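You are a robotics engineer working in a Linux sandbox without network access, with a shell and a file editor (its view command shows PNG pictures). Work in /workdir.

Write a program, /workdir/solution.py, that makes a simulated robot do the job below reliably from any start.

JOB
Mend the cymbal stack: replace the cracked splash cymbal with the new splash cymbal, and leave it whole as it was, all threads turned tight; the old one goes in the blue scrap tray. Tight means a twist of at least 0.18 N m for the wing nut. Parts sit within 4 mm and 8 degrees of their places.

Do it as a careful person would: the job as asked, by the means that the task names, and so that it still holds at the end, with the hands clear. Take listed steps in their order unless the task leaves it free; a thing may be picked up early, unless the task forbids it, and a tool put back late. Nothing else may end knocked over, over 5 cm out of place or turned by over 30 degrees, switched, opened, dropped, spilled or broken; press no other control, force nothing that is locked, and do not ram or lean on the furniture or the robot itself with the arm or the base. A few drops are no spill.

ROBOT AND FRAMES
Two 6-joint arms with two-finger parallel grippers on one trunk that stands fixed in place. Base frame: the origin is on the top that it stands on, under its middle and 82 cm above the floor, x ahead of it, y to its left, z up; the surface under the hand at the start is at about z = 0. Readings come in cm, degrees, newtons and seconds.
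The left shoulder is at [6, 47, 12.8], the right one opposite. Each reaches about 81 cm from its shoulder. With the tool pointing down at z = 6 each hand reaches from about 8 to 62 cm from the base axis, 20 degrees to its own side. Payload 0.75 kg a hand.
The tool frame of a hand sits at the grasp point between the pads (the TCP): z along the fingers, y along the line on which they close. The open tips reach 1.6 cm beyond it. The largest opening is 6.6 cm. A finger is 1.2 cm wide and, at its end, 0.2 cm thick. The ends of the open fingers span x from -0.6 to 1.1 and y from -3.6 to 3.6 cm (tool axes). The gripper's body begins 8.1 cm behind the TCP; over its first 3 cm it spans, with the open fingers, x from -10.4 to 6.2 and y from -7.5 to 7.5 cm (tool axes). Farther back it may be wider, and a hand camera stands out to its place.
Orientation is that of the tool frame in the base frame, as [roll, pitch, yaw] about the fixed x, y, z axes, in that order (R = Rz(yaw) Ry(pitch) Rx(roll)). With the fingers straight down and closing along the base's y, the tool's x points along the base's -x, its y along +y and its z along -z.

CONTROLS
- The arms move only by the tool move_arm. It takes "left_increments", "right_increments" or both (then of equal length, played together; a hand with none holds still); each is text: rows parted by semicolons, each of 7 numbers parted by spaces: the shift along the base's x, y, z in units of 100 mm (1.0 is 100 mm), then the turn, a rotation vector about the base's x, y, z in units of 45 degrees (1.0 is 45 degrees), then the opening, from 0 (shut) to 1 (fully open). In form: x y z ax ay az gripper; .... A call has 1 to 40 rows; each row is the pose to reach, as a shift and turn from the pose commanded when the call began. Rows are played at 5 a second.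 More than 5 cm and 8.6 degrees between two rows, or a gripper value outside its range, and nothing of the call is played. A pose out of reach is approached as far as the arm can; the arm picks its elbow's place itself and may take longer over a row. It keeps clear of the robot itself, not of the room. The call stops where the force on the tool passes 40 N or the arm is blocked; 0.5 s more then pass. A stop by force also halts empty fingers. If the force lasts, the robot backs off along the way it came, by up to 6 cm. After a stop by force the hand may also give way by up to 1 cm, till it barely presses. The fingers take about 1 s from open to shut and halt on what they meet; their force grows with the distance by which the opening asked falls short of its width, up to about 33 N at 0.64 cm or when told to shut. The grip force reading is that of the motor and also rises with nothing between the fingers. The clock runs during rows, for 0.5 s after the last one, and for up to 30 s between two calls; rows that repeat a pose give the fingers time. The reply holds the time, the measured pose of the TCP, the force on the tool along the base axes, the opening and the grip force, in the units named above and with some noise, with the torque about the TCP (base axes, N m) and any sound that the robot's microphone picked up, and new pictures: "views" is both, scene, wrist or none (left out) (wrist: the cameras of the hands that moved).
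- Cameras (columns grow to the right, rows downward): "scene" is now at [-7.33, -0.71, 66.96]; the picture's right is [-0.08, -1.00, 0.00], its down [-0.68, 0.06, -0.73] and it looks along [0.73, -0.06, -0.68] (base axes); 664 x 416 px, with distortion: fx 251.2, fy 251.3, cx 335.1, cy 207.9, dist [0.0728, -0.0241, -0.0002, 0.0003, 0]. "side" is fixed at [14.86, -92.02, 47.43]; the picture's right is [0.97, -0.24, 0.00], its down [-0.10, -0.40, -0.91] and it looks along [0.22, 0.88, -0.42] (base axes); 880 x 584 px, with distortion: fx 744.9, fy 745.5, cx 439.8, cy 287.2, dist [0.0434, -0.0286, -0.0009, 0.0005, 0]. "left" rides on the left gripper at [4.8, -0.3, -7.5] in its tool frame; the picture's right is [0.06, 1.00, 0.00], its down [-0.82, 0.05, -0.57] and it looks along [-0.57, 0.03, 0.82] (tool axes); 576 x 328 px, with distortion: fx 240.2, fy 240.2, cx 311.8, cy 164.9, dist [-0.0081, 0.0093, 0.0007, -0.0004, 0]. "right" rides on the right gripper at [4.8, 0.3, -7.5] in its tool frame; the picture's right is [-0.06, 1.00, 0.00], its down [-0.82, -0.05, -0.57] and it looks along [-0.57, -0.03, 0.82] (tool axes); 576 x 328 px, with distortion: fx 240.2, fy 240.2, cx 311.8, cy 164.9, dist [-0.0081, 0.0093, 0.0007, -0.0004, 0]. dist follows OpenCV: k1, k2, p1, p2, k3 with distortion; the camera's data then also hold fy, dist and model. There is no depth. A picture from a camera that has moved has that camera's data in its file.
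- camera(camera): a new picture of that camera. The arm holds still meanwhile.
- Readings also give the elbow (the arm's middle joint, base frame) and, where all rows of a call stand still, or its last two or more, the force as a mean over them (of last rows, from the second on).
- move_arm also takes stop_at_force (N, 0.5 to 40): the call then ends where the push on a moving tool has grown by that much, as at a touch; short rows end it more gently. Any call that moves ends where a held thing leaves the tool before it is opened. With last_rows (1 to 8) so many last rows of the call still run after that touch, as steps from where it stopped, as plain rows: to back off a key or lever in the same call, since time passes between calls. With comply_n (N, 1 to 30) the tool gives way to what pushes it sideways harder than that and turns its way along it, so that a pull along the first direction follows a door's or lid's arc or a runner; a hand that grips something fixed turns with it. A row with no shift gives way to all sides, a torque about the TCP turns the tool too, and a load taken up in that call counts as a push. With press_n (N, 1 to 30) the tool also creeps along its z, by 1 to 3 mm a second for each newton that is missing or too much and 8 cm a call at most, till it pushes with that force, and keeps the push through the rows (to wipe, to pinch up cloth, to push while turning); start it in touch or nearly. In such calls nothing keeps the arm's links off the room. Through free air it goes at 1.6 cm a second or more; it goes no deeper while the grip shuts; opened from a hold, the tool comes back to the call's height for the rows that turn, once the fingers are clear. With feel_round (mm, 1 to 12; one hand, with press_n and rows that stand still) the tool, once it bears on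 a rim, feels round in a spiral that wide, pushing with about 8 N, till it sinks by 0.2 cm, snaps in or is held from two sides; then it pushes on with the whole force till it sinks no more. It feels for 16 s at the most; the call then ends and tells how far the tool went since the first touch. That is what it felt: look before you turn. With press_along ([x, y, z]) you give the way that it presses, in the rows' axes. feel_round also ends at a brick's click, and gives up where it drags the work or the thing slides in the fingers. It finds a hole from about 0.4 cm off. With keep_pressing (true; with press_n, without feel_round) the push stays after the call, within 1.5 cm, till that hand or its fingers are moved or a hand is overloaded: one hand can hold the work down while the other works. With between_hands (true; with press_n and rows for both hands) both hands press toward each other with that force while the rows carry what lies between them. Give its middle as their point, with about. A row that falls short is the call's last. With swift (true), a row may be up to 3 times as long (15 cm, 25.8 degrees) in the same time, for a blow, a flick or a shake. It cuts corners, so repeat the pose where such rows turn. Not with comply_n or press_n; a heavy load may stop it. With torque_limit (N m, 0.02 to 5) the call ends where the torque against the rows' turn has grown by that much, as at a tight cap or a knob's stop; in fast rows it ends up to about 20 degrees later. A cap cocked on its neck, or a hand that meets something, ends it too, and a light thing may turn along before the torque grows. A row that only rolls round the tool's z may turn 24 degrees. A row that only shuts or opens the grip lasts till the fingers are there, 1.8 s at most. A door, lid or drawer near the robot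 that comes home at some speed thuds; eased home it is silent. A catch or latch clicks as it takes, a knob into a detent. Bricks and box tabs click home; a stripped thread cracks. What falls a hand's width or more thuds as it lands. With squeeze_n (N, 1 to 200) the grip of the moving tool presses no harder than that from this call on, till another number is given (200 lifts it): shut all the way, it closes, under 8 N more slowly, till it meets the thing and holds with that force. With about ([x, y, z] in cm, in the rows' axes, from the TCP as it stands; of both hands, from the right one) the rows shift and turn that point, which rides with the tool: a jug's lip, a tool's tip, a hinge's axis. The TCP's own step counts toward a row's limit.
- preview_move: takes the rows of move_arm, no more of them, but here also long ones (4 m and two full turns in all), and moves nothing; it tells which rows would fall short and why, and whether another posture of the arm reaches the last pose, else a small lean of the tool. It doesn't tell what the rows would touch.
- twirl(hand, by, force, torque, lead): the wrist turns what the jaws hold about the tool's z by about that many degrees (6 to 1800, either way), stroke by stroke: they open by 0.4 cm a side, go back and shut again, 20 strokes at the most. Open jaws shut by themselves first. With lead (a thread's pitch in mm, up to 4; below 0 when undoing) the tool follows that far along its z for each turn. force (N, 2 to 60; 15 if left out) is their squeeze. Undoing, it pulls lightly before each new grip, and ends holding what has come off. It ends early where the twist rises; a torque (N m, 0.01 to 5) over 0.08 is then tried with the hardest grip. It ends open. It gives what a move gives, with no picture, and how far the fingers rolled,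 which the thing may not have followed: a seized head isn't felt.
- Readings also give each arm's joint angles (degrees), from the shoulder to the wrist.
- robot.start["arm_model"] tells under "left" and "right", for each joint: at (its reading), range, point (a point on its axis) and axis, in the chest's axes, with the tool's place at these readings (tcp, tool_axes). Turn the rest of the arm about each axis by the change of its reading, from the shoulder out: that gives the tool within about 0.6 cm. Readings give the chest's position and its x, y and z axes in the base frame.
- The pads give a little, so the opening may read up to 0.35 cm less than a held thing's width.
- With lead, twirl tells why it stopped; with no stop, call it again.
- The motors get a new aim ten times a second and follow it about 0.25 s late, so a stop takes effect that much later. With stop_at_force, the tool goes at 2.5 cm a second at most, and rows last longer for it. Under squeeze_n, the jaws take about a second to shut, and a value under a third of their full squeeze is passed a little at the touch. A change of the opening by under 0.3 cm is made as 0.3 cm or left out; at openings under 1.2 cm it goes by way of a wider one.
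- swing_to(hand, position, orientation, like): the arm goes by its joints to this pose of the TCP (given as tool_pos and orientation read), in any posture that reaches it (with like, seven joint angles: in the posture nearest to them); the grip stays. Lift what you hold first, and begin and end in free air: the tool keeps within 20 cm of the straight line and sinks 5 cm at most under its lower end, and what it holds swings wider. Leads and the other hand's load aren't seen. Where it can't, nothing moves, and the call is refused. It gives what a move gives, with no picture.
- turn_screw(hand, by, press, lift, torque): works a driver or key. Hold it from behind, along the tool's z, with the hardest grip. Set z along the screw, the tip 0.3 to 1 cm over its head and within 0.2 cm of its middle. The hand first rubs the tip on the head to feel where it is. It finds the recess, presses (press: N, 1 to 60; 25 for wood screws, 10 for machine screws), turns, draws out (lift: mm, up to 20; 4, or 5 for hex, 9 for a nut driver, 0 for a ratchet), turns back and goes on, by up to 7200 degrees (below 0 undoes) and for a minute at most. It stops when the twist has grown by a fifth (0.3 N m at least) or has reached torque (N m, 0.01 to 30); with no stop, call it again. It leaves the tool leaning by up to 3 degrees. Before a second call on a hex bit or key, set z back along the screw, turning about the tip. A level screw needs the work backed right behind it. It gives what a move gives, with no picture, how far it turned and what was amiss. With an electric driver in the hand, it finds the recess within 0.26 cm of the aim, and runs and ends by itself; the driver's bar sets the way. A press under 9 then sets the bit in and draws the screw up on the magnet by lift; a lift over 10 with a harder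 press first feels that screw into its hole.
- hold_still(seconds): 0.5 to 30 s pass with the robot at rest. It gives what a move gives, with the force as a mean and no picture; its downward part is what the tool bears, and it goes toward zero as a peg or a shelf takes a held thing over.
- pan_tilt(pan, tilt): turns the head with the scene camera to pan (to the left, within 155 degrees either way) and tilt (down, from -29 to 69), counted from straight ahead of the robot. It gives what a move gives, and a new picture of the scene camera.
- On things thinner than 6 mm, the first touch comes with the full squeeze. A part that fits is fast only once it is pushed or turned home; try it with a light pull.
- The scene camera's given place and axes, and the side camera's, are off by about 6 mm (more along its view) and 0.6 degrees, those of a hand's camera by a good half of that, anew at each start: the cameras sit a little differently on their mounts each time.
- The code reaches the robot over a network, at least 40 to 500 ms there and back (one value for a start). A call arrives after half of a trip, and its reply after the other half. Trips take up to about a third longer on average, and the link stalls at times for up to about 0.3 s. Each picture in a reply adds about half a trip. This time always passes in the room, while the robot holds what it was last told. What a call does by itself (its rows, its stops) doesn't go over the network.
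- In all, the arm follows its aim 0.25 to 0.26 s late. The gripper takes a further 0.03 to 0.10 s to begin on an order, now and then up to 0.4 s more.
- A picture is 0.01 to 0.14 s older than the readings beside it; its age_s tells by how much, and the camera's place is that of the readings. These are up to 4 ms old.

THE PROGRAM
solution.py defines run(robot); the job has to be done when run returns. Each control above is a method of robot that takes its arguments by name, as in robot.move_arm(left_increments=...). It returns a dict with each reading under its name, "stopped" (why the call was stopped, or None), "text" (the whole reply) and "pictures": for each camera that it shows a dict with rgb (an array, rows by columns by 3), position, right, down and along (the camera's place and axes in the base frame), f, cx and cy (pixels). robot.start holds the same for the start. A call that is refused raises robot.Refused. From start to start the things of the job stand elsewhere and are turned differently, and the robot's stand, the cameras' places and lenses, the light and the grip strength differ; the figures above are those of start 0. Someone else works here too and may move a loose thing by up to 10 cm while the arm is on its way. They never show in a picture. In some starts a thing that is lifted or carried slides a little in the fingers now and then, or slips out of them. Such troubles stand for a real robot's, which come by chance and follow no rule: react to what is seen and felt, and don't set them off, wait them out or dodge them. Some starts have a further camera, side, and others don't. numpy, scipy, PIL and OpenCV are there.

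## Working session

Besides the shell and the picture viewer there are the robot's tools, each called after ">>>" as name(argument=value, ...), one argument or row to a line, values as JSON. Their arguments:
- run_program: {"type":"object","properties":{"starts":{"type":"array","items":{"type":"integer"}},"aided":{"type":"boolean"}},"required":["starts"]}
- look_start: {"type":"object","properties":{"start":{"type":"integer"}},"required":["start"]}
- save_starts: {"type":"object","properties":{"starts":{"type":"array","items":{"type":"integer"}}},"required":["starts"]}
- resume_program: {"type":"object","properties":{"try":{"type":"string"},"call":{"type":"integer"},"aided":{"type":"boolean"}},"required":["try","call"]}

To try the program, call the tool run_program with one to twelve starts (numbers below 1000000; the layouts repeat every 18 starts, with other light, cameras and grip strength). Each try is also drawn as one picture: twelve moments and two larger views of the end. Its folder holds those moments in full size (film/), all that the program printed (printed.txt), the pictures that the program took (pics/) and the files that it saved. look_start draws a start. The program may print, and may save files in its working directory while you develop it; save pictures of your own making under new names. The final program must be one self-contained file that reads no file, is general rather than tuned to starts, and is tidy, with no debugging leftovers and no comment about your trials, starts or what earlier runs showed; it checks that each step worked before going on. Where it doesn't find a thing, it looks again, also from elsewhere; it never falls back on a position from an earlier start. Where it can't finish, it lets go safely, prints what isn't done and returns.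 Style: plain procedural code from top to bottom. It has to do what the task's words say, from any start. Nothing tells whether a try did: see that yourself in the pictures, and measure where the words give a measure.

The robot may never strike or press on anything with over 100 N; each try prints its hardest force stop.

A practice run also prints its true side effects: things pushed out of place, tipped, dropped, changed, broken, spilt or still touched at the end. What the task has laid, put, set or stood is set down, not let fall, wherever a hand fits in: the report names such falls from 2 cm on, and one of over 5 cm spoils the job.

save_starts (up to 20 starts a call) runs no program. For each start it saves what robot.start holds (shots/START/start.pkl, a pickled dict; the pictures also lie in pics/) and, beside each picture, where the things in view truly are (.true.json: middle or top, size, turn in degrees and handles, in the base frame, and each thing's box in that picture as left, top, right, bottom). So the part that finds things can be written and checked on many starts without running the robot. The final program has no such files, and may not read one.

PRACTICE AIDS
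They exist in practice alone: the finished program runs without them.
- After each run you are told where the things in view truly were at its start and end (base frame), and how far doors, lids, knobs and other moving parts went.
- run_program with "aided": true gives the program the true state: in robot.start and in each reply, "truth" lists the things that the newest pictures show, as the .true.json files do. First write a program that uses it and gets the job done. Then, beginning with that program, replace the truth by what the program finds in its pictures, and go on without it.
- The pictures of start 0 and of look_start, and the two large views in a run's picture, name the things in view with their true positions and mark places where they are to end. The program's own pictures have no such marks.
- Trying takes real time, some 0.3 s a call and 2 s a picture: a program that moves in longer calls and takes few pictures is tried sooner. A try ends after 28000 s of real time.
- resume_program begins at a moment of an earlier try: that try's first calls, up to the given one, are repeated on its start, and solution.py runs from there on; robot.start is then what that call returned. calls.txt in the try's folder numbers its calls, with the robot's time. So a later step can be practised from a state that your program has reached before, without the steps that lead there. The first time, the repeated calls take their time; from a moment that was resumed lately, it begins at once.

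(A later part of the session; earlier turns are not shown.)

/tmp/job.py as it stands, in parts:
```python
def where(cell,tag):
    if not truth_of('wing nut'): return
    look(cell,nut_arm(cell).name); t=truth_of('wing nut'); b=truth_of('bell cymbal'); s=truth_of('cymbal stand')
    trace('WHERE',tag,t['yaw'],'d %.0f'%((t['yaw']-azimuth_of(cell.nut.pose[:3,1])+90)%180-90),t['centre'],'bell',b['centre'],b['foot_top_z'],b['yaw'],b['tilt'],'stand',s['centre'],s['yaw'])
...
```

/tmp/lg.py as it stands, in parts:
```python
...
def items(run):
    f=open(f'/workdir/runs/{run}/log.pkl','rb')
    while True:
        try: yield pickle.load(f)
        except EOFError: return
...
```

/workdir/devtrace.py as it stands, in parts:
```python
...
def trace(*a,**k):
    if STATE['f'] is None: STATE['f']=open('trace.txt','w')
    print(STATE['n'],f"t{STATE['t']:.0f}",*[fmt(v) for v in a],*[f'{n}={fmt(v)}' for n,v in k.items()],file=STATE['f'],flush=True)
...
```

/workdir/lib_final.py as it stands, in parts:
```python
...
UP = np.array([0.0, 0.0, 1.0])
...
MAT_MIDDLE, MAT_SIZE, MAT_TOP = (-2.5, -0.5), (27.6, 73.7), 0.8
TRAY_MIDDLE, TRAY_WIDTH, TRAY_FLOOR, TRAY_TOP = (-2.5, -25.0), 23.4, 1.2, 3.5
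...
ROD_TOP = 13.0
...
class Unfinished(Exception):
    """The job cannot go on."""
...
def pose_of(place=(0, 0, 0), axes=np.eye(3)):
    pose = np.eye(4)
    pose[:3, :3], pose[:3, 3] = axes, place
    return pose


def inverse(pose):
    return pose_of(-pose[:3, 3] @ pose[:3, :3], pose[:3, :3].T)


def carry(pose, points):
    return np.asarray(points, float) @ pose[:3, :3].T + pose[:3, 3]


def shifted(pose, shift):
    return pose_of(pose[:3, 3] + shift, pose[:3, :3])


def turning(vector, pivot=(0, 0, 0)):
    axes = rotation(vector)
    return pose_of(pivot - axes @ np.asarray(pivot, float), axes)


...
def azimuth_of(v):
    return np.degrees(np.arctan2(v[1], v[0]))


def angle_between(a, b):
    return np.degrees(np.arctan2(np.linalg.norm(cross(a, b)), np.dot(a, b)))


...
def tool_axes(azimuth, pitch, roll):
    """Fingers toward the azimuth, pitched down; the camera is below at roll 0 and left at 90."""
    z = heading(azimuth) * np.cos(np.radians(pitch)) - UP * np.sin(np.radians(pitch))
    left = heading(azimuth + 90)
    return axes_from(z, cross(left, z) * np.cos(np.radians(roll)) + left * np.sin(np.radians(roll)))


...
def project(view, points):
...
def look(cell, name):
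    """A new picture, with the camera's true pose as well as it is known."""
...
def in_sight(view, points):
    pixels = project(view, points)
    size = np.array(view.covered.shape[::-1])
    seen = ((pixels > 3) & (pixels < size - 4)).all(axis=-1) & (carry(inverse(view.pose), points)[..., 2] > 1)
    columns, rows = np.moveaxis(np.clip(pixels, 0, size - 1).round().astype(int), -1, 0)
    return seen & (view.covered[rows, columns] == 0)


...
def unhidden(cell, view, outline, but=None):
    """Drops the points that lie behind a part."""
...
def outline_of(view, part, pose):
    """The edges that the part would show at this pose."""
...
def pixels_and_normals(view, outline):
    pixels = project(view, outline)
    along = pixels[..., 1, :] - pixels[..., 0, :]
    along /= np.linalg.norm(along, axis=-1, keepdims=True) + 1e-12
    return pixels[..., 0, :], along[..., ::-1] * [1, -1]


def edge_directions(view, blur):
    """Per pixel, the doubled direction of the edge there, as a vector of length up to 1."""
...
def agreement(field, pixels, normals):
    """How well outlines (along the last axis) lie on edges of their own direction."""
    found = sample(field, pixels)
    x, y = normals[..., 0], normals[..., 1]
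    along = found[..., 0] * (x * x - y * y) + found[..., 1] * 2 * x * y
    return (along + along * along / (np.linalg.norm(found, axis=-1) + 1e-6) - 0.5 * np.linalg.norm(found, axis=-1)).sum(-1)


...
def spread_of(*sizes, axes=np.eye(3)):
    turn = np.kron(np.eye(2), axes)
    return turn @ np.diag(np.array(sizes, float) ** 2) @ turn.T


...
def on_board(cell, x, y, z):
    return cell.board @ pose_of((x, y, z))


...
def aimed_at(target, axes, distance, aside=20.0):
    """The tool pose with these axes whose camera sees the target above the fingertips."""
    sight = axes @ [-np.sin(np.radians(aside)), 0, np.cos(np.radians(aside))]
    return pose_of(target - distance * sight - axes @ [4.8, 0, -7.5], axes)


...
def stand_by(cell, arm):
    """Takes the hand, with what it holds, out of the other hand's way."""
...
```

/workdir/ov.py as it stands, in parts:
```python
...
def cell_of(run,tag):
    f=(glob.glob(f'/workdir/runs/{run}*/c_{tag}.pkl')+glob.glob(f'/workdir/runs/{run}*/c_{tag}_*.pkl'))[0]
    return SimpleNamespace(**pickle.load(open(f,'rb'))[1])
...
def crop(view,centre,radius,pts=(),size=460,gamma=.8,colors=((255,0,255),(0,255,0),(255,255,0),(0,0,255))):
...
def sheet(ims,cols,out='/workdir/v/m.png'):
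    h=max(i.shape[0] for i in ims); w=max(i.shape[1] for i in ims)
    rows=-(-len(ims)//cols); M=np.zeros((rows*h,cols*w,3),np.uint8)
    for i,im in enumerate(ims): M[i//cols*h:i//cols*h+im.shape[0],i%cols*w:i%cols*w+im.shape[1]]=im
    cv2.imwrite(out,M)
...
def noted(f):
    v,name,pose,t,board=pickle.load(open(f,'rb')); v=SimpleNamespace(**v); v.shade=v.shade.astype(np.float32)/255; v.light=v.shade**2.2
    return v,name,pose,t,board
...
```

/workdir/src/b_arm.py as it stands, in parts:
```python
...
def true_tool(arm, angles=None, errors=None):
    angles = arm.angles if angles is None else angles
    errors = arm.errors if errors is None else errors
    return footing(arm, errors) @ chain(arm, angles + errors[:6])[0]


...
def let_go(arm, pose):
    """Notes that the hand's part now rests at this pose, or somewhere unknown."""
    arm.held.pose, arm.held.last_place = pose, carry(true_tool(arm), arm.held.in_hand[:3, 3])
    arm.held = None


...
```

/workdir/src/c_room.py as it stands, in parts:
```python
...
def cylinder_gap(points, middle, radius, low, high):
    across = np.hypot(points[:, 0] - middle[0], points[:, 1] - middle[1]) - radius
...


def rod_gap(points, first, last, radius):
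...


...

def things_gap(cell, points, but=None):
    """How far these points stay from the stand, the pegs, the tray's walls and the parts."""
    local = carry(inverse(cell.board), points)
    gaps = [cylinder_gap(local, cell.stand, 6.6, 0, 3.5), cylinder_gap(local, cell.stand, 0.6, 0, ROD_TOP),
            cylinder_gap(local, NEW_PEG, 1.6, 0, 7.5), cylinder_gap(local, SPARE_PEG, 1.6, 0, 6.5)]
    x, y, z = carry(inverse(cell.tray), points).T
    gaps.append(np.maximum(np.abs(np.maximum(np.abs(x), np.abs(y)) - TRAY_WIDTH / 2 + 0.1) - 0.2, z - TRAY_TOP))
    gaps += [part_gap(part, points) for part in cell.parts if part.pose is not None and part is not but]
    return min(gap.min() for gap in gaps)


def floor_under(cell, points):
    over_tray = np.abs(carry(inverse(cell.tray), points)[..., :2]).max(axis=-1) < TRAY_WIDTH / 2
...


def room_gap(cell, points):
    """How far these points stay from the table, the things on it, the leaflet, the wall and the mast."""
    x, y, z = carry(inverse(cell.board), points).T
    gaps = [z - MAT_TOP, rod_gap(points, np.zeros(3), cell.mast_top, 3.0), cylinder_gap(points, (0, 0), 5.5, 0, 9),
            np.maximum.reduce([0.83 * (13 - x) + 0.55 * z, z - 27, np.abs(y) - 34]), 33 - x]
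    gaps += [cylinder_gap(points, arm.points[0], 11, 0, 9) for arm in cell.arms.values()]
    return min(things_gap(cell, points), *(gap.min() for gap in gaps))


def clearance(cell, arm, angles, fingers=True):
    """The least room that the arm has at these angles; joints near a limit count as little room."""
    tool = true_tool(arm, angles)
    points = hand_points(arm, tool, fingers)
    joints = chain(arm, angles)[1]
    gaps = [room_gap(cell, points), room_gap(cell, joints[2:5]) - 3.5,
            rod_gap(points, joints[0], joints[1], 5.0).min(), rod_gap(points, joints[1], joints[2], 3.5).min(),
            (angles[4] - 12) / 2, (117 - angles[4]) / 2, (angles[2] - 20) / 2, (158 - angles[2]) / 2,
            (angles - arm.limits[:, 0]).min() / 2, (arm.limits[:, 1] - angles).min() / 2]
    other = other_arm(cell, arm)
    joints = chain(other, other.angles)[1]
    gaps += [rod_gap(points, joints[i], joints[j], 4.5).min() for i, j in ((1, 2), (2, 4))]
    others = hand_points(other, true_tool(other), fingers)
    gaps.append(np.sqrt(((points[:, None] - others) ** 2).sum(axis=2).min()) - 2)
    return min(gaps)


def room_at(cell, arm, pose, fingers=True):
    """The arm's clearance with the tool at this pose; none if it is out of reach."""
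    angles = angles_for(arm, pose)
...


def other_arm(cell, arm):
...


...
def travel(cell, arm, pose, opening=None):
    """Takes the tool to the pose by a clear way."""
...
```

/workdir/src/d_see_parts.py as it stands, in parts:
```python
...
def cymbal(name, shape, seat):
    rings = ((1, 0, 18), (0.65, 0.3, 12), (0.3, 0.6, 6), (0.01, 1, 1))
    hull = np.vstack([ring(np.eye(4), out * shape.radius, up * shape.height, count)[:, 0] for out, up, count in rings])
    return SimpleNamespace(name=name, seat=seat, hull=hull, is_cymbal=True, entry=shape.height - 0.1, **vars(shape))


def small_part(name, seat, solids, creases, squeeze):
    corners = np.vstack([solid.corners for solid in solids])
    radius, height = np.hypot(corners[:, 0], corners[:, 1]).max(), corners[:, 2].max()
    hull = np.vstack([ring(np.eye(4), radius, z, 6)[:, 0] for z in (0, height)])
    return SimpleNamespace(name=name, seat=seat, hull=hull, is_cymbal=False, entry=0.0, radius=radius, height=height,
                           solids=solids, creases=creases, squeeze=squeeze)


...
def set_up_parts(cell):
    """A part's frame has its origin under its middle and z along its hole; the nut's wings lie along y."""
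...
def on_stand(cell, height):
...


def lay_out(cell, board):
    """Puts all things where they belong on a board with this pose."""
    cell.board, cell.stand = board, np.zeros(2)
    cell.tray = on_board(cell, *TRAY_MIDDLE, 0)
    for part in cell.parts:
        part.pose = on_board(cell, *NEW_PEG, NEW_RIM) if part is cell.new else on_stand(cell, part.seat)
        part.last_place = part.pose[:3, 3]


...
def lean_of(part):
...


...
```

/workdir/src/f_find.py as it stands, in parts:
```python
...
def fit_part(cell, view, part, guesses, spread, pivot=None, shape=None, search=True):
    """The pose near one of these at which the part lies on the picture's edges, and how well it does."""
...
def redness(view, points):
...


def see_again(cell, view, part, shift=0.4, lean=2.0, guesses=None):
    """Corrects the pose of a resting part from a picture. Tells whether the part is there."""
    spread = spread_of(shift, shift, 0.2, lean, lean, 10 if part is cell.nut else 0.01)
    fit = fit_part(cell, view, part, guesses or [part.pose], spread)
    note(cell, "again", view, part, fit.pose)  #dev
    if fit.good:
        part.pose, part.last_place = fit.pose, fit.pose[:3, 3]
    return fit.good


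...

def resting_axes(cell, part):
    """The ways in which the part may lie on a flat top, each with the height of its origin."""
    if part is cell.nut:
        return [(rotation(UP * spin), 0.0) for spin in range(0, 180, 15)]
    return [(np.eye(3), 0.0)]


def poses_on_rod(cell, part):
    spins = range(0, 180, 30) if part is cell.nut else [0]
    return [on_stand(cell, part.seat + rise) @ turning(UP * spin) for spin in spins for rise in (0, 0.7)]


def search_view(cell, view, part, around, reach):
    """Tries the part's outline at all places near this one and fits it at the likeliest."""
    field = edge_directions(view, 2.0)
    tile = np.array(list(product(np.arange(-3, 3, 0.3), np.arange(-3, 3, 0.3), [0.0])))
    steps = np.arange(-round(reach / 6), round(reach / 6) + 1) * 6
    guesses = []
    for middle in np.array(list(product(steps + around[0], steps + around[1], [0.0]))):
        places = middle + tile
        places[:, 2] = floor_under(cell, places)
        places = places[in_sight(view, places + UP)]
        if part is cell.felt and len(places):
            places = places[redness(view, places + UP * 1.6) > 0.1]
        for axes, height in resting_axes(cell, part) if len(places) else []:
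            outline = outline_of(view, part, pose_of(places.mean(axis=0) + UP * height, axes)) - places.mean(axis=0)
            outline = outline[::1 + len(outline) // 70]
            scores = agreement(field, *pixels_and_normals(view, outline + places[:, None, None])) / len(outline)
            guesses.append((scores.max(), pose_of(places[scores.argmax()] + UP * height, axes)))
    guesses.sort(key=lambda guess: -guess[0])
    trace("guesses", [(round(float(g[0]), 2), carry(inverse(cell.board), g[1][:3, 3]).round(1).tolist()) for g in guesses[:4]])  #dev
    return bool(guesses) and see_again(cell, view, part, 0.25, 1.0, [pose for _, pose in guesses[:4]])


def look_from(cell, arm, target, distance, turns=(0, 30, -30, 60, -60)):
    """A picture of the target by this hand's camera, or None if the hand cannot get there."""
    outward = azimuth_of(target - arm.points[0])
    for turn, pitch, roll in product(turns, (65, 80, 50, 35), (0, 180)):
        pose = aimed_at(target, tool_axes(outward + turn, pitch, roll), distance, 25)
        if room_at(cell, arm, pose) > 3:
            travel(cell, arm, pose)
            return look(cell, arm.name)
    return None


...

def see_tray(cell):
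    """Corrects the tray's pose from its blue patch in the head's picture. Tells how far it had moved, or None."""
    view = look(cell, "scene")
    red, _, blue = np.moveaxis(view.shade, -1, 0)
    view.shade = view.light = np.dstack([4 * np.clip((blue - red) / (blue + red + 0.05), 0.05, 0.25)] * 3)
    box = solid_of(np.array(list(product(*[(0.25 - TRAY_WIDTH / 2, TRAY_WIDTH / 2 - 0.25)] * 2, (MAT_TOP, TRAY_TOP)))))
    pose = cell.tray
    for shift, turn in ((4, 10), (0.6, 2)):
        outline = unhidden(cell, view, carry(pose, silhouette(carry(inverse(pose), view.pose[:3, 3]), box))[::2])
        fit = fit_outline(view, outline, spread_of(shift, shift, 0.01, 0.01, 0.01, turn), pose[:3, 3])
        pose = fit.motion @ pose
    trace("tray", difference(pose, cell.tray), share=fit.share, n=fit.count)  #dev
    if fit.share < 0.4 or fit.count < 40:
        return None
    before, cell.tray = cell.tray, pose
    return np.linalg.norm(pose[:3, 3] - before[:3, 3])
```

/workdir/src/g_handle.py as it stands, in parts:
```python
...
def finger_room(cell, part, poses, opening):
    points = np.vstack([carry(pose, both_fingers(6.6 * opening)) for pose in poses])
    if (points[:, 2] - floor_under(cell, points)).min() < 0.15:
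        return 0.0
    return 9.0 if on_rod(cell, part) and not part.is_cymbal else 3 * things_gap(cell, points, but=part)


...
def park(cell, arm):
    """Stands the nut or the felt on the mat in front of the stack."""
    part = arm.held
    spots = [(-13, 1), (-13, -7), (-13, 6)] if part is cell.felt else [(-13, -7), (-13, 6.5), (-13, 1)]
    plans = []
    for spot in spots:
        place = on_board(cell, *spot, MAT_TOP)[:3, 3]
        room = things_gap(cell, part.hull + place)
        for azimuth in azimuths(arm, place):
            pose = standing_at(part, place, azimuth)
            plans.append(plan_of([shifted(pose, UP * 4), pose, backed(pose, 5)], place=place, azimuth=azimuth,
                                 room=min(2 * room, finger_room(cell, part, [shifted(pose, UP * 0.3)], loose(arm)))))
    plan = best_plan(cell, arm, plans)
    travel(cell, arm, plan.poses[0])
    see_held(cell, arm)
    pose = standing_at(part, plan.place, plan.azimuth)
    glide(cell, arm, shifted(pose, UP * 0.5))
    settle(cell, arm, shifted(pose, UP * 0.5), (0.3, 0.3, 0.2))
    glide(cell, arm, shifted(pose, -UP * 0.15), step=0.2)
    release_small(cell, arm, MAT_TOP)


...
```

```bash
cd /workdir && python - <<'E'
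p='src/f_find.py'; s=open(p).read()
a=s.index('def resting_axes'); b=s.index('def poses_on_rod')
s=s[:a]+'''def resting_poses(cell, part):
    """The ways in which the part may rest on a flat top, its middle over the origin: upright, lying or upside down."""
    ways = {0: 180, 114: 360, 180: 180} if part is cell.nut else {0: 1, 90: 180} if part is cell.felt else {0: 1}
    for tilt, spins in ways.items():
        for spin in range(0, spins, 15):
            pose = turning(UP * spin) @ turning((0, tilt, 0)) @ pose_of(-UP * part.height / 2)
            yield shifted(pose, -UP * carry(pose, part.corners)[:, 2].min())


'''+s[b:]
a=s.index('def search_view'); b=s.index('def look_from')
s=s[:a]+'''def search_view(cell, view, part, around, reach):
    """Tries the part's outline at all free places near this one and fits it at the likeliest."""
    field, poses = edge_directions(view, 2.0), list(resting_poses(cell, part))
    tile = np.array(list(product(np.arange(-3, 3, 0.3), np.arange(-3, 3, 0.3), [0.0])))
    steps = np.arange(-round(reach / 6), round(reach / 6) + 1) * 6
    guesses = []
    for middle in np.array(list(product(steps + around[0], steps + around[1], [0.0]))):
        middles = middle + tile
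        middles[:, 2] = floor_under(cell, middles) + 1.2
        middles = middles[in_sight(view, middles) & (things_gaps(cell, middles) > 0.8)]
        if part is cell.felt and len(middles):
            middles = middles[redness(view, middles) > 0.1]
        places = unhidden(cell, view, middles[:, None])[:, 0] - UP * 1.2
        for pose in poses if len(places) else []:
            outline = outline_of(view, part, shifted(pose, places.mean(axis=0))) - places.mean(axis=0)
            outline = outline[::1 + len(outline) // 70]
            scores = agreement(field, *pixels_and_normals(view, outline + places[:, None, None])) / len(outline)
            guesses.append((scores.max(), shifted(pose, places[scores.argmax()])))
    guesses.sort(key=lambda guess: -guess[0])
    trace("guesses", [(round(float(g[0]), 2), carry(inverse(cell.board), g[1][:3, 3]).round(1).tolist(), round(angle_between(g[1][:3, 2], UP))) for g in guesses[:6]])  #dev
    return bool(guesses) and see_again(cell, view, part, 0.25, 1.0, [pose for _, pose in guesses[:6]])


'''+s[b:]
s=s.replace("10 if part is cell.nut else 0.01)","0.01 if part.is_cymbal else 10)")
open(p,'w').write(s)
p='src/c_room.py'; s=open(p).read()
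s=s.replace('''def things_gap(cell, points, but=None):
    """How far these points stay from''','''def things_gaps(cell, points, but=None):
    """How far each of these points stays from''')
s=s.replace("    return min(gap.min() for gap in gaps)\n\n\ndef floor_under","    return np.min(gaps, axis=0)\n\n\ndef floor_under")
s=s.replace("return min(things_gap(cell, points), *(gap.min() for gap in gaps))","return np.min(gaps + [things_gaps(cell, points)])")
open(p,'w').write(s)
p='src/g_handle.py'; s=open(p).read()
s=s.replace("3 * things_gap(cell, points, but=part)","3 * things_gaps(cell, points, but=part).min()")
s=s.replace("room = things_gap(cell, part.hull + place)","room = things_gaps(cell, part.hull + place).min()")
open(p,'w').write(s)
p='src/d_see_parts.py'; s=open(p).read()
s=s.replace("return SimpleNamespace(name=name, seat=seat, hull=hull, is_cymbal=True, entry=shape.height - 0.1, **vars(shape))",
 "return SimpleNamespace(name=name, seat=seat, hull=hull, corners=hull, is_cymbal=True, entry=shape.height - 0.1,\n                           **vars(shape))")
s=s.replace("""    return SimpleNamespace(name=name, seat=seat, hull=hull, is_cymbal=False, entry=0.0, radius=radius, height=height,
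                           solids=solids, creases=creases, squeeze=squeeze)""","""    return SimpleNamespace(name=name, seat=seat, hull=hull, corners=corners, is_cymbal=False, entry=0.0, radius=radius,
                           height=height, solids=solids, creases=creases, squeeze=squeeze)""")
open(p,'w').write(s)
E
grep -n "things_gap(" src/*.py; cat devtrace.py; ./mk
cat > /tmp/s1.py <<'E'
import sys; sys.path.insert(0,'/workdir')
from ov import *
import time
S.trace=lambda *a,**k: print('  ',a[0],a[1] if a[0]=='guesses' else (np.round(a[2],1),np.round(a[3]),{x:round(float(y),2) for x,y in k.items()})) if a[0]=='guesses' or V else None
S.note=lambda *a:None
V=False
cell=cell_of('065_start114','149'); old={p.name:p for p in cell.parts}; S.set_up_parts(cell)
for p in cell.parts: p.pose=old[p.name].pose; p.last_place=old[p.name].last_place
for a in cell.arms.values(): a.held=None
ims=[]
for f in sorted(glob.glob('runs/065_start114/n_01[56]*again.pkl')):
    v,name,pose,t,board=noted(f); cell.nut.pose=None
    z=v.pose[:3,2]; around=v.pose[:3,3]-z*v.pose[2,3]/z[2]
    t0=time.process_time(); ok=S.search_view(cell,v,cell.nut,around,18)
    print(f[-22:],ok,'%.1fs'%(time.process_time()-t0),ok and (carry(inverse(cell.board),cell.nut.pose[:3,3]),lean_of(cell.nut),S.fit_part(cell,v,cell.nut,[cell.nut.pose],spread_of(.2,.2,.2,1,1,5)).share))
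    im=(np.clip(v.shade,0,1)**.8*255).astype(np.uint8)[:,:,::-1].copy()
    if ok:
        for u,w in project(v,outline_of(v,cell.nut,cell.nut.pose)[:,0]): im[int(w)%328,int(u)%576]=(255,0,255)
    ims.append(im)
sheet(ims,3)
E
python /tmp/s1.py
```

```text
import pickle, copy, numpy as np, cv2
np.set_printoptions(precision=2,suppress=True,linewidth=200)
__all__=['trace','Logged','truth_of','snap','dump']
STATE={'n':0,'f':None,'t':0,'truth':{},'k':0}
def fmt(v):
    if isinstance(v,np.ndarray): return np.array2string(v.astype(float),precision=2,suppress_small=True,max_line_width=400).replace('\n','')
    if isinstance(v,(float,np.floating)): return f'{v:.2f}'
    return str(v)
def trace(*a,**k):
    if STATE['f'] is None: STATE['f']=open('trace.txt','w')
    print(STATE['n'],f"t{STATE['t']:.0f}",*[fmt(v) for v in a],*[f'{n}={fmt(v)}' for n,v in k.items()],file=STATE['f'],flush=True)
def truth_of(name): return STATE['truth'].get(name)
def dump(tag,obj):
    pickle.dump(obj,open(f"d_{STATE['n']:04d}_{tag}.pkl",'wb'))
def snap(tag,view,pixels=None):
    im=(np.clip(view.shade,0,1)[:,:,::-1]*255).astype(np.uint8); im=cv2.resize(im,None,fx=2,fy=2,interpolation=cv2.INTER_CUBIC)
    if pixels is not None:
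        for u,v in np.reshape(pixels,(-1,2)):
            if abs(u)<3000 and abs(v)<3000: cv2.circle(im,(int(round(2*u+.5)),int(round(2*v+.5))),1,(255,0,255),-1)
    STATE['k']+=1; cv2.imwrite(f"s_{STATE['n']:04d}_{STATE['k']}_{tag}.jpg",im)
class Logged:
    def __init__(s,robot):
        s._r=robot; s.start=robot.start; s.Refused=robot.Refused
        s._f=open('log.pkl','wb'); s._dump('start',{},robot.start)
    def _dump(s,name,kw,r):
        d={k:v for k,v in r.items() if k!='pictures'}
        d['pictures']={c:{a:b for a,b in p.items() if a!='rgb'} for c,p in r.get('pictures',{}).items()}
        STATE['t']=r.get('time_s',STATE['t'])
        if 'left_joint angles' in r: STATE['q']=(r['left_joint angles'],r['right_joint angles'])
        if r.get('pictures'):
            for t in r.get('truth') or []: STATE['truth'][t['name']]=t
        if r.get('stopped'): trace('STOPPED',name,r['stopped'])
        extra=[l for l in r['text'].splitlines() if not l.startswith(('left_','right_','chest','head','time_s','taken','left joints allow','right joints allow'))]
        if extra and not r.get('stopped'): trace('TEXT',name,' | '.join(extra)[:400])
        pickle.dump((STATE['n'],name,kw,d),s._f); s._f.flush()
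    def __getattr__(s,name):
        def call(**kw):
            STATE['n']+=1
            r=getattr(s._r,name)(**kw); s._dump(name,kw,r); return r
        return call
__all__+=['checkpoint','restore']
def checkpoint(cell,tag):
    d={k:v for k,v in vars(cell).items() if k not in('robot','reply')}
    if tag=='step':
        return pickle.dump((STATE['n'],d,STATE['q'],STATE.get('S')),open(f"c_{STATE['n']}_{STATE['t']:.1f}.pkl",'wb'))
    pickle.dump((STATE['n'],d),open(f"c_{tag}.pkl",'wb')); trace('CHECKPOINT',tag)
__all__+=['resumed']
def resumed(cell):
    import glob
    start=cell.robot.start
    if start['time_s']<1: return False
    found=[pickle.load(open(f,'rb')) for f in sorted(glob.glob("/workdir/runs/*/c_[0-9]*_*.pkl"))[::-1] if -.3<start['time_s']-float(f.split('_')[-1][:-4])<3]
    n,d,q,S=min(found,key=lambda c:round(sum(np.abs(c[1]['arms'][h].angles-np.array(a)[[0,1,3,4,5,6]]).sum() for h,a in zip(('left','right'),STATE['q']))))
    STATE['n']=n
    if S is not None: STATE['S']=S
    vars(cell).update(d); cell.reply=start
    vars(cell).setdefault('stand',np.zeros(2)); vars(cell).setdefault('tight',False); vars(cell).setdefault('order',[cell.new,cell.felt,cell.bell,cell.nut])
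    return True
def restore(robot,run,tag):
    from types import SimpleNamespace
    n,d=pickle.load(open(f"/workdir/runs/{run}/c_{tag}.pkl",'rb')); STATE['n']=n
    return SimpleNamespace(robot=Logged(robot),reply=robot.start,**d)
__all__+=['note']
NAMES={'wing nut':'wing nut','red felt':'thick felt','bell cymbal':'bell cymbal','cracked splash':'cracked splash cymbal','new splash':'new splash cymbal'}
def note(cell,tag,view,part,pose):
    t=STATE['truth'].get(NAMES[part.name]); st=STATE['truth'].get('cymbal stand')
    if 'S' not in STATE and st: STATE['S']=np.array([*st['centre'][:2],0])
    if t and 'S' in STATE:
        true=np.array(t['centre'])-STATE['S']
        est=None if pose is None else pose[:3,3]+pose[:3,2]*(part.height/2+.02)-cell.board[:3,3]
        trace('NOTE',tag,part.name,'true',true,'tilt',t.get('tilt'),'yaw',t.get('yaw'),'err',None if est is None else est-true)
    v=dict(vars(view)); v['shade']=(v['shade']*255).round().astype(np.uint8); del v['light']
    STATE['k']+=1
    pickle.dump((v,part.name,pose,t,cell.board),open(f"n_{STATE['n']:04d}_{STATE['k']}_{tag}.pkl",'wb'))
   guesses [(0.6, [-2.8, 22.2, 0.8], 0), (0.56, [-2.8, 21.9, 0.8], 0), (0.56, [-2.8, 21.9, 0.8], 0), (0.55, [-2.8, 21.9, 0.8], 0), (0.55, [-2.8, 22.5, 0.8], 0), (0.54, [-3.1, 22.2, 0.8], 0)]
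114/n_0153_3_again.pkl True 7.8s (array([-2.33, 21.46,  0.5 ]), np.float64(1.3231076980978285), np.float64(0.5058823529411764))
   guesses [(0.59, [-6.2, -5.7, 2.5], 114), (0.5, [5.6, -5.4, 2.5], 114), (0.49, [-11.3, 25.5, 2.5], 114), (0.49, [-6.8, -5.1, 2.5], 114), (0.49, [-12.8, 27.5, 0.8], 0), (0.48, [-12.5, 27.2, 0.8], 0)]
114/n_0155_4_again.pkl False 11.8s False
   guesses [(0.63, [-11.8, 16.5, 2.5], 114), (0.59, [-11.5, 16.8, 2.5], 114), (0.59, [-11.9, 16.8, 2.5], 114), (0.58, [-13.4, 14.4, 2.5], 114), (0.55, [-11.9, 16.3, 2.5], 114), (0.54, [-11.6, 17.4, 2.5], 114)]
114/n_0157_5_again.pkl True 13.4s (array([-11.73,  17.53,   2.74]), np.float64(113.28276319736179), np.float64(0.5352941176470588))
   guesses [(0.79, [-14.4, -33.6, 2.5], 114), (0.76, [-14.5, -18.3, 2.5], 114), (0.75, [-14.0, -23.7, 2.5], 114), (0.69, [-14.3, -18.9, 2.5], 114), (0.65, [-14.4, -29.4, 2.5], 114), (0.64, [-14.5, -16.5, 2.5], 114)]
114/n_0159_6_again.pkl True 15.0s (array([-14.33, -29.11,   1.93]), np.float64(107.16979718420274), np.float64(0.6916666666666667))
   guesses [(0.81, [-11.7, 10.6, 3.5], 180), (0.77, [-12.0, 10.6, 3.5], 180), (0.75, [-7.6, 24.3, 2.5], 114), (0.75, [-12.0, 10.6, 3.5], 180), (0.73, [-12.0, 10.6, 3.5], 180), (0.72, [-12.0, 10.6, 3.5], 180)]
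114/n_0162_7_again.pkl True 14.3s (array([-11.79,  10.5 ,   3.44]), np.float64(177.34684258968426), np.float64(0.7025641025641025))
   guesses [(0.82, [23.6, -22.9, 1.7], 114), (0.78, [23.8, -32.5, 1.7], 114), (0.72, [21.0, -18.4, 1.7], 114), (0.7, [24.8, -23.2, 1.7], 114), (0.65, [24.7, -31.9, 1.7], 114), (0.63, [20.1, -29.2, 1.7], 114)]
114/n_0164_8_again.pkl True 11.8s (array([ 20.03, -29.02,   1.33]), np.float64(115.7679787289405), np.float64(0.5174129353233831))
   guesses [(0.89, [28.2, -1.6, 1.7], 114), (0.89, [28.8, -1.3, 1.7], 114), (0.87, [36.0, -9.0, 1.7], 114), (0.77, [21.5, -16.4, 1.7], 114), (0.74, [26.4, -4.9, 1.7], 114), (0.71, [22.4, -16.1, 1.7], 114)]
114/n_0166_9_again.pkl True 17.0s (array([36.06, -9.06,  1.63]), np.float64(113.64443055098442), np.float64(0.4158415841584158))
   guesses [(0.79, [26.0, -6.1, 1.7], 114), (0.74, [26.0, -6.2, 1.7], 114), (0.73, [23.5, 15.9, 1.7], 114), (0.7, [26.0, -6.1, 1.7], 114), (0.69, [26.0, -6.3, 1.7], 114), (0.66, [26.0, -6.6, 1.7], 114)]
14/n_0168_10_again.pkl True 13.4s (array([25.82, -6.06,  1.78]), np.float64(114.06242245082085), np.float64(0.6140350877192983))
```

View /workdir/v/m.png

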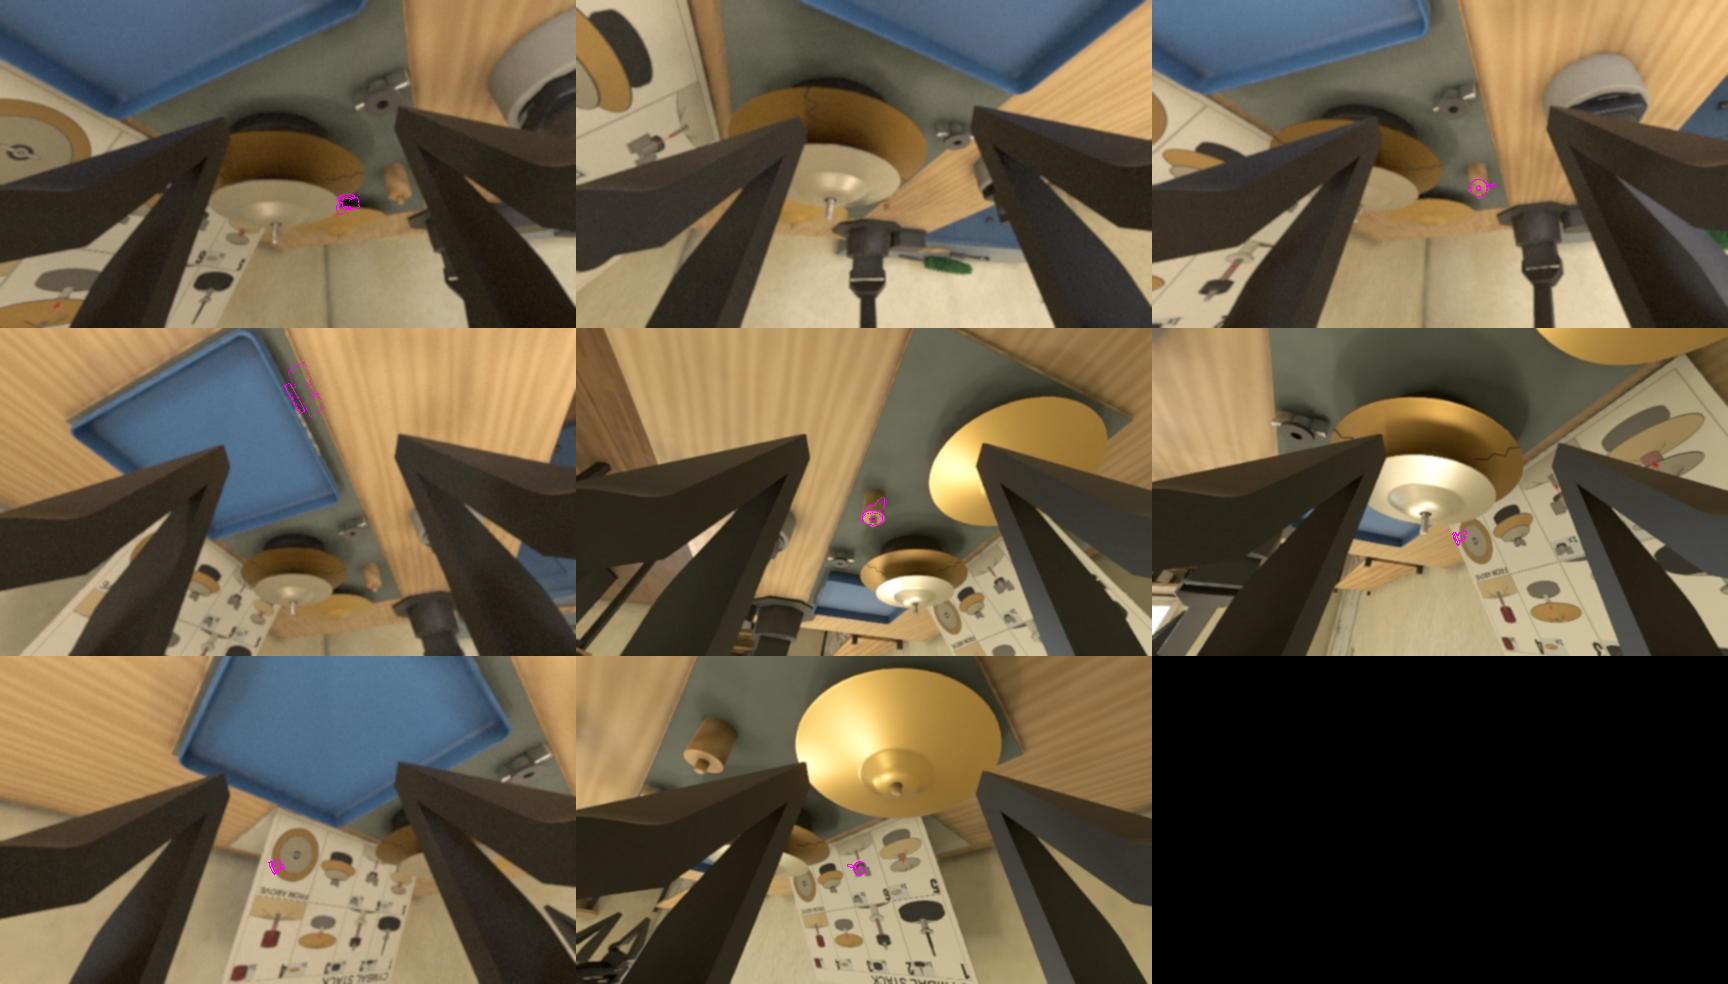

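```bash
cd /workdir && cat > /tmp/s2.py <<'E'
import sys; sys.path.insert(0,'/workdir')
from ov import *
import time
S.trace=lambda *a,**k: print('  ',a[1][:3]) if a[0]=='guesses' else None
S.note=lambda *a:None
cell=cell_of('065_start114','149'); old={p.name:p for p in cell.parts}; S.set_up_parts(cell)
for p in cell.parts: p.pose=old[p.name].pose; p.last_place=old[p.name].last_place
for a in cell.arms.values(): a.held=None
ims=[]
around=on_board(cell,-13.4,-5,1)[:3,3]
for f in sorted(glob.glob('runs/065_start114/n_01[56]*again.pkl'))[:7]:
    v,name,pose,t,board=noted(f); cell.nut.pose=None
    ok=S.search_view(cell,v,cell.nut,around,2)
    fit=ok and S.fit_part(cell,v,cell.nut,[cell.nut.pose],spread_of(.2,.2,.2,1,1,5))
    print(f[-18:],ok,'dist %.0f'%np.linalg.norm(v.pose[:3,3]-around),ok and (carry(inverse(cell.board),cell.nut.pose[:3,3]),round(lean_of(cell.nut)),round(fit.share,2),fit.count))
    ims.append(crop(v,around,4.5,[outline_of(v,cell.nut,cell.nut.pose)] if ok else [],300))
sheet(ims,4)
E
python /tmp/s2.py; sed -n 200,270p src/d_see.py; grep -n "def aimed_at" -A12 src/e_learn.py
```

```text
   [(0.44, [-13.4, -4.4, 0.8], 0), (0.43, [-13.4, -4.4, 0.8], 0), (0.41, [-13.4, -4.4, 0.8], 0)]
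n_0153_3_again.pkl True dist 24 (array([-13.39,  -5.02,   3.53]), 179, np.float64(0.72), np.int64(129))
   [(0.43, [-10.1, -3.1, 2.5], 114), (0.41, [-12.2, -4.4, 0.8], 0), (0.4, [-12.2, -4.4, 0.8], 0)]
n_0155_4_again.pkl True dist 31 (array([-9.11, -2.86,  2.25]), 114, np.float64(0.53), np.int64(56))
   [(0.45, [-13.1, -4.4, 0.8], 0), (0.42, [-13.1, -4.4, 0.8], 0), (0.41, [-12.7, -5.3, 2.5], 114)]
n_0157_5_again.pkl False dist 28 False
   [(0.51, [-13.1, -7.7, 3.5], 180), (0.51, [-13.1, -7.4, 3.5], 180), (0.46, [-13.4, -7.7, 3.5], 180)]
n_0159_6_again.pkl True dist 43 (array([-13.27,  -7.46,   3.62]), 179, np.float64(0.53), np.int64(103))
   [(0.65, [-14.0, -2.3, 2.5], 114), (0.64, [-13.1, -4.7, 0.8], 0), (0.62, [-13.7, -2.6, 2.5], 114)]
n_0162_7_again.pkl True dist 51 (array([-13.41,  -2.73,   2.76]), 114, np.float64(0.59), np.int64(108))
   [(0.58, [-16.1, -2.3, 2.5], 114), (0.38, [-13.4, -2.3, 3.5], 180), (0.37, [-14.3, -4.1, 0.8], 0)]
n_0164_8_again.pkl True dist 33 (array([-16.17,  -2.47,   2.4 ]), 112, np.float64(0.58), np.int64(143))
   [(0.23, [-16.8, -7.7, 2.5], 114), (0.14, [-15.0, -6.5, 2.5], 114), (0.14, [-15.5, -8.3, 2.5], 114)]
n_0166_9_again.pkl False dist 39 False


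def likeness(view, points):
    """Per pixel, how near its tint is to the one that these points have."""
    tint = view.shade / (view.shade.sum(axis=2, keepdims=True) + 0.02)
    points = points[in_sight(view, points)]
    if len(points) < 5:
        return None
    off = tint - np.median(sample(tint, project(view, points)), axis=0)
    return cv2.erode(np.exp(-(off ** 2).sum(axis=2) / 0.06 ** 2), np.ones((3, 3)))


def nearest_edges(view, pixels, normals, reach, own=None):
    """The offset along each normal to the best edge within reach, and that edge's contrast.

    With own, a picture of likeness, only edges count that have this tint on their inner side.
    """
    offsets = np.arange(-reach - 1, reach + 1.01, 0.5)
    line = pixels[:, None] + offsets[:, None] * normals[:, None]
    beside = normals[:, None, ::-1] * [1, -1]
    light = sum(sample(view.light, line + k * beside) for k in (-1.2, 0, 1.2)) / 3
    steps = np.linalg.norm(light[:, 2:] - light[:, :-2], axis=2)
    contrast = steps / (np.linalg.norm(light[:, 1:-1], axis=2) + 0.02)
    if own is not None:
        inward = normals * np.sign(((pixels.mean(axis=0) - pixels) * normals).sum(axis=1, keepdims=True))
        contrast *= np.minimum(0.1 + 2 * sample(own, line[:, 1:-1] + 3 * inward[:, None])[..., 0], 1)
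    peak = (steps[:, 1:-1] >= steps[:, :-2]) & (steps[:, 1:-1] >= steps[:, 2:])
    merit = peak * (np.minimum(contrast, 0.2) + 0.1 * contrast)[:, 1:-1] * np.exp(-0.5 * (offsets[2:-2] / reach) ** 2)
    best, rows = merit.argmax(axis=1) + 1, np.arange(len(pixels))
    a, b, c = steps[rows, best - 1], steps[rows, best], steps[rows, best + 1]
    fine = np.clip(0.25 * (a - c) / np.minimum(a - 2 * b + c, -1e-9), -0.5, 0.5)
    return offsets[best + 1] + fine, contrast[rows, best] * (merit.max(axis=1) > 0)


def fit_outline(view, outline, spread, pivot, search=True, own=None):
    """Moves the outline onto the picture's edges; spread is the covariance of likely motions.

    Returns the motion, the information that the picture gives on it, and the share and the
    number of the visible points that then lie on an edge.
    """
    change = search_outline(view, outline, spread, pivot) if search and len(outline) else np.zeros(6)
    prior = np.linalg.inv(spread + 1e-8 * np.eye(6))
    for reach, tolerance in ((5, 2.0), (4, 1.5), (3, 1.0), (2, 0.6), (2, 0.4), (2, 0.4), (2, 0.4)):
        moved = carry(nudge(change, pivot), outline)
        moved = moved[in_sight(view, moved[:, 0])]
        if len(moved) < 12:
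            return SimpleNamespace(motion=np.eye(4), information=np.zeros((6, 6)), share=0.0, count=0, miss=1.0)
        pixels, normals = pixels_and_normals(view, moved)
        offsets, contrast = nearest_edges(view, pixels, normals, reach, own)
        nudged = project(view, moved_points(moved[:, 0], 1e-3 * np.eye(6), pivot + change[:3]))
        slope = ((nudged - pixels) * normals).sum(axis=2).T / 1e-3
        step = np.zeros(6)
        for _ in range(4):
            weights = np.minimum(contrast / 0.1, 1) ** 2 / (1 + ((offsets - slope @ step) / tolerance) ** 2) / tolerance
            information = slope.T @ (weights[:, None] * slope)
            step = np.linalg.solve(information + prior, slope.T @ (weights * offsets) - prior @ change)
        change = change + step
    on_edge = (np.abs(offsets) < 0.9) & (contrast > 0.05)
    return SimpleNamespace(motion=nudge(change, pivot), information=information, share=on_edge.mean(),
                           count=on_edge.sum(), miss=np.minimum(np.abs(offsets), 1).mean())


def spread_of(*sizes, axes=np.eye(3)):
    turn = np.kron(np.eye(2), axes)
    return turn @ np.diag(np.array(sizes, float) ** 2) @ turn.T


93:def aimed_at(target, axes, distance, aside=20.0):
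94-    """The tool pose with these axes whose camera sees the target above the fingertips."""
95-    sight = axes @ [-np.sin(np.radians(aside)), 0, np.cos(np.radians(aside))]
96-    return pose_of(target - distance * sight - axes @ [4.8, 0, -7.5], axes)
97-
98-
99-def rest_pose(arm):
100-    return pose_of((24, 37 * arm.side, 30), tool_axes(0, 90, 0))
101-
102-
103-def learn_arm(cell, arm):
104-    """Looks at the cymbals from many postures, like those that the work needs."""
105-    stack = on_board(cell, 0, 0, 7)[:3, 3]
```

View /workdir/v/m.png

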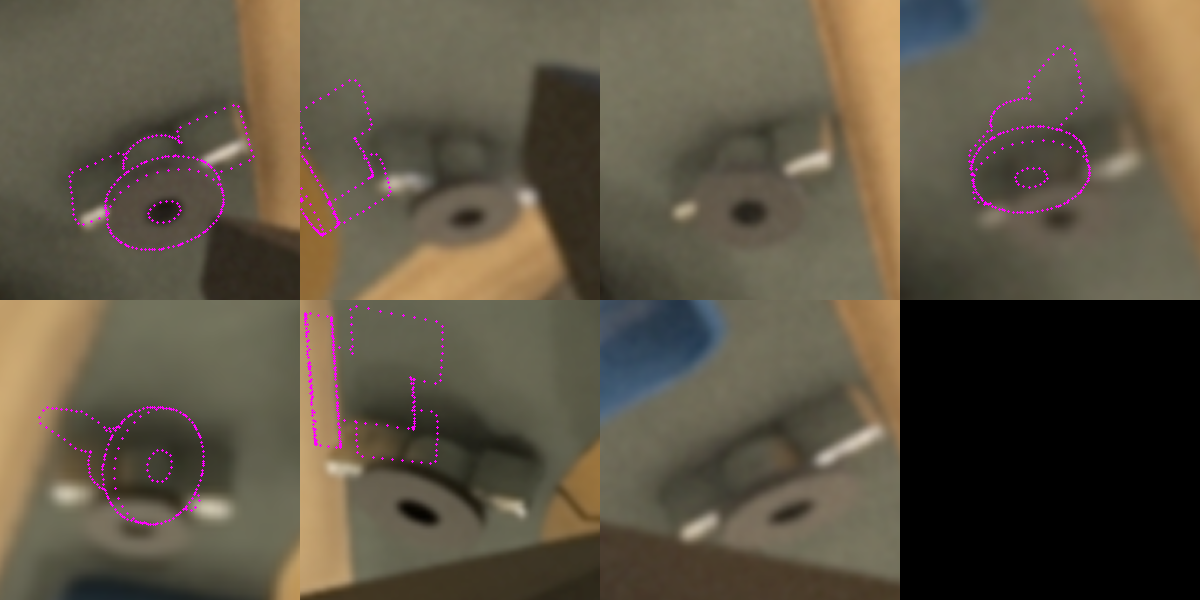

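```bash
cd /workdir && python - <<'E'
p='src/f_find.py'; s=open(p).read()
a=s.index('def search_view'); b=s.index('def see_tray')
s=s[:a]+'''def cover_things(cell, view):
    """Marks all that is known in a hand's picture as not to be used, which leaves the open ground."""
    pixels = np.dstack(np.indices(view.covered.shape)[::-1, 2::4, 2::4])
    rays = np.dstack([(pixels - view.middle) / view.focal, np.ones(pixels.shape[:2])]) @ view.pose[:3, :3].T
    drops = view.pose[2, 3] - np.arange(MAT_TOP, ROD_TOP, 0.5)
    points = view.pose[:3, 3] + np.multiply.outer(drops, rays / np.maximum(-rays[..., 2:], 0.01))
    gaps = room_gaps(cell, points.reshape(-1, 3), floor=-9).reshape(points.shape[:3]).min(axis=0)
    known = (gaps < 0.6) | (np.abs(off_mat(cell, points[0])) < 1.0) | (rays[..., 2] > -0.4)
    view.covered |= cv2.resize(known.astype(np.uint8), view.covered.shape[::-1], interpolation=cv2.INTER_NEAREST)


def likely_poses(cell, view, part, around, reach):
    """Tries the part's outline at all free places near this one. Returns the poses, the likeliest first."""
    cover_things(cell, view)
    field, poses = edge_directions(view, 2.0), list(resting_poses(cell, part))
    tile = np.array(list(product(np.arange(-3, 3, 0.3), np.arange(-3, 3, 0.3), [0.0])))
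    steps = np.arange(-reach, reach + 1, 6)
    guesses = []
    for middle in np.array(list(product(steps + around[0], steps + around[1], [0.0]))):
        places = middle + tile
        places[:, 2] = floor_under(cell, places)
        places = places[things_gaps(cell, places + UP) > 0.8]
        if part is cell.felt and len(places):
            places = places[redness(view, places + UP * 1.6) > 0.1]
        for pose in poses if in_sight(view, places + UP).any() else []:
            outline = outline_of(view, part, shifted(pose, places.mean(axis=0))) - places.mean(axis=0)
            outline = outline[::1 + len(outline) // 70]
            scores = agreement(field, *pixels_and_normals(view, outline + places[:, None, None])) / len(outline)
            guesses.append((scores.max(), shifted(pose, places[scores.argmax()])))
    guesses.sort(key=lambda guess: -guess[0])
    trace("guesses", [(round(float(g[0]), 2), carry(inverse(cell.board), g[1][:3, 3]).round(1).tolist(), round(angle_between(g[1][:3, 2], UP))) for g in guesses[:4]])  #dev
    return [pose for score, pose in guesses if score > 0.1]


def look_from(cell, target, distance, turns):
    """A picture of the target by the nearer free hand, or None if no hand can get there."""
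    free = [arm for arm in cell.arms.values() if not arm.held]
    free.sort(key=lambda arm: np.linalg.norm(target - arm.points[0]))
    for arm, turn, pitch, roll in product(free, turns, (80, 65, 50, 35), (0, 180)):
        pose = aimed_at(target, tool_axes(azimuth_of(target - arm.points[0]) + turn, pitch, roll), distance, 25)
        if room_at(cell, arm, pose) > 2.5:
            stand_by(cell, other_arm(cell, arm))
            travel(cell, arm, pose, 1.0)
            return look(cell, arm.name)
    return None


def seen_at(cell, part, place):
    """Looks closely at a place, from two sides if need be. Tells whether the part rests there."""
    for turns in ((0, 30, -30), (60, -60, 90, -90)):
        view = look_from(cell, place + UP, 13 + 2 * part.radius, turns)
        poses = likely_poses(cell, view, part, place, 0)[:24] if view else []
        if poses and see_again(cell, view, part, 0.25, 1.0, poses, least=0.65):
            return True
    return False


def find_part(cell, part):
    """Looks for a part that is not where it was: at its last place, on the rod, near by, then all over."""
    around, ruled_out = part.last_pose[:3, 3] * [1, 1, 0] + UP, []
    guesses = [part.last_pose]
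    if np.linalg.norm(around - on_stand(cell, 1)[:3, 3]) < 3:
        guesses += poses_on_rod(cell, part)
    stations = [(around, 28, (0, 30, -30)), (around, 30, (50, 70)), (around, 30, (-50, -70))]
    stations += [(on_board(cell, x, y, 1)[:3, 3], 32, (0, 30, -30)) for x in (-14, 4) for y in (0, -22, 22)]
    for target, distance, turns in stations:
        view = look_from(cell, target, distance, turns)
        if view is None:
            continue
        if see_again(cell, view, part, 0.15, 4, guesses, least=0.65):
            return
        places = [pose[:3, 3] * [1, 1, 0] for pose in likely_poses(cell, view, part, target, 18)]
        places = [place for place in places if all(np.linalg.norm(place - other) > 3 for other in ruled_out)]
        if places and seen_at(cell, part, places[0]):
            return
        ruled_out += places[:1]
    raise Unfinished(f"the {part.name} was not found again")


'''+s[b:]
s=s.replace('''def see_again(cell, view, part, shift=0.4, lean=2.0, guesses=None):''','''def see_again(cell, view, part, shift=0.4, lean=2.0, guesses=None, least=0.0):''')
s=s.replace('''    if fit.good:
        part.pose, part.last_place = fit.pose, fit.pose[:3, 3]
    return fit.good
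''','''    if not fit.good or fit.share < least:
        return False
    part.pose = part.last_pose = fit.pose
    return True
''')
open(p,'w').write(s)
p='src/c_room.py'; s=open(p).read()
a=s.index('def floor_under'); b=s.index('def clearance')
s=s[:a]+'''def off_mat(cell, points):
    return (np.abs(carry(inverse(cell.board), points)[..., :2] - MAT_MIDDLE) - np.array(MAT_SIZE) / 2).max(axis=-1)


def floor_under(cell, points):
    over_tray = np.abs(carry(inverse(cell.tray), points)[..., :2]).max(axis=-1) < TRAY_WIDTH / 2
    return np.where(over_tray, TRAY_FLOOR, np.where(off_mat(cell, points) < 0, MAT_TOP, 0.0))


def room_gaps(cell, points, floor=MAT_TOP):
    """How far each point stays from the table, the things on it, the leaflet, the wall and the mast."""
    x, y, z = carry(inverse(cell.board), points).T
    gaps = [z - floor, rod_gap(points, np.zeros(3), cell.mast_top, 3.0), cylinder_gap(points, (0, 0), 5.5, 0, 9),
            np.maximum.reduce([0.83 * (13 - x) + 0.55 * z, z - 27, np.abs(y) - 34]), 33 - x, things_gaps(cell, points)]
    return np.min(gaps + [cylinder_gap(points, arm.points[0], 11, 0, 9) for arm in cell.arms.values()], axis=0)


'''+s[b:]
s=s.replace("gaps = [room_gap(cell, points), room_gap(cell, joints[2:5]) - 3.5,","gaps = [room_gaps(cell, points).min(), room_gaps(cell, joints[2:5]).min() - 3.5,")
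open(p,'w').write(s)
p='src/b_arm.py'; s=open(p).read()
s=s.replace("arm.held.pose, arm.held.last_place = pose, carry(true_tool(arm), arm.held.in_hand[:3, 3])","arm.held.pose, arm.held.last_pose = pose, true_tool(arm) @ arm.held.in_hand if pose is None else pose")
open(p,'w').write(s)
p='src/d_see_parts.py'; s=open(p).read()
s=s.replace("part.last_place = part.pose[:3, 3]","part.last_pose = part.pose")
open(p,'w').write(s)
E
grep -n "last_place\|room_gap(\|look_from\|search_view" src/*.py
```

```text
src/f_find.py:113:def look_from(cell, target, distance, turns):
src/f_find.py:129:        view = look_from(cell, place + UP, 13 + 2 * part.radius, turns)
src/f_find.py:145:        view = look_from(cell, target, distance, turns)
```

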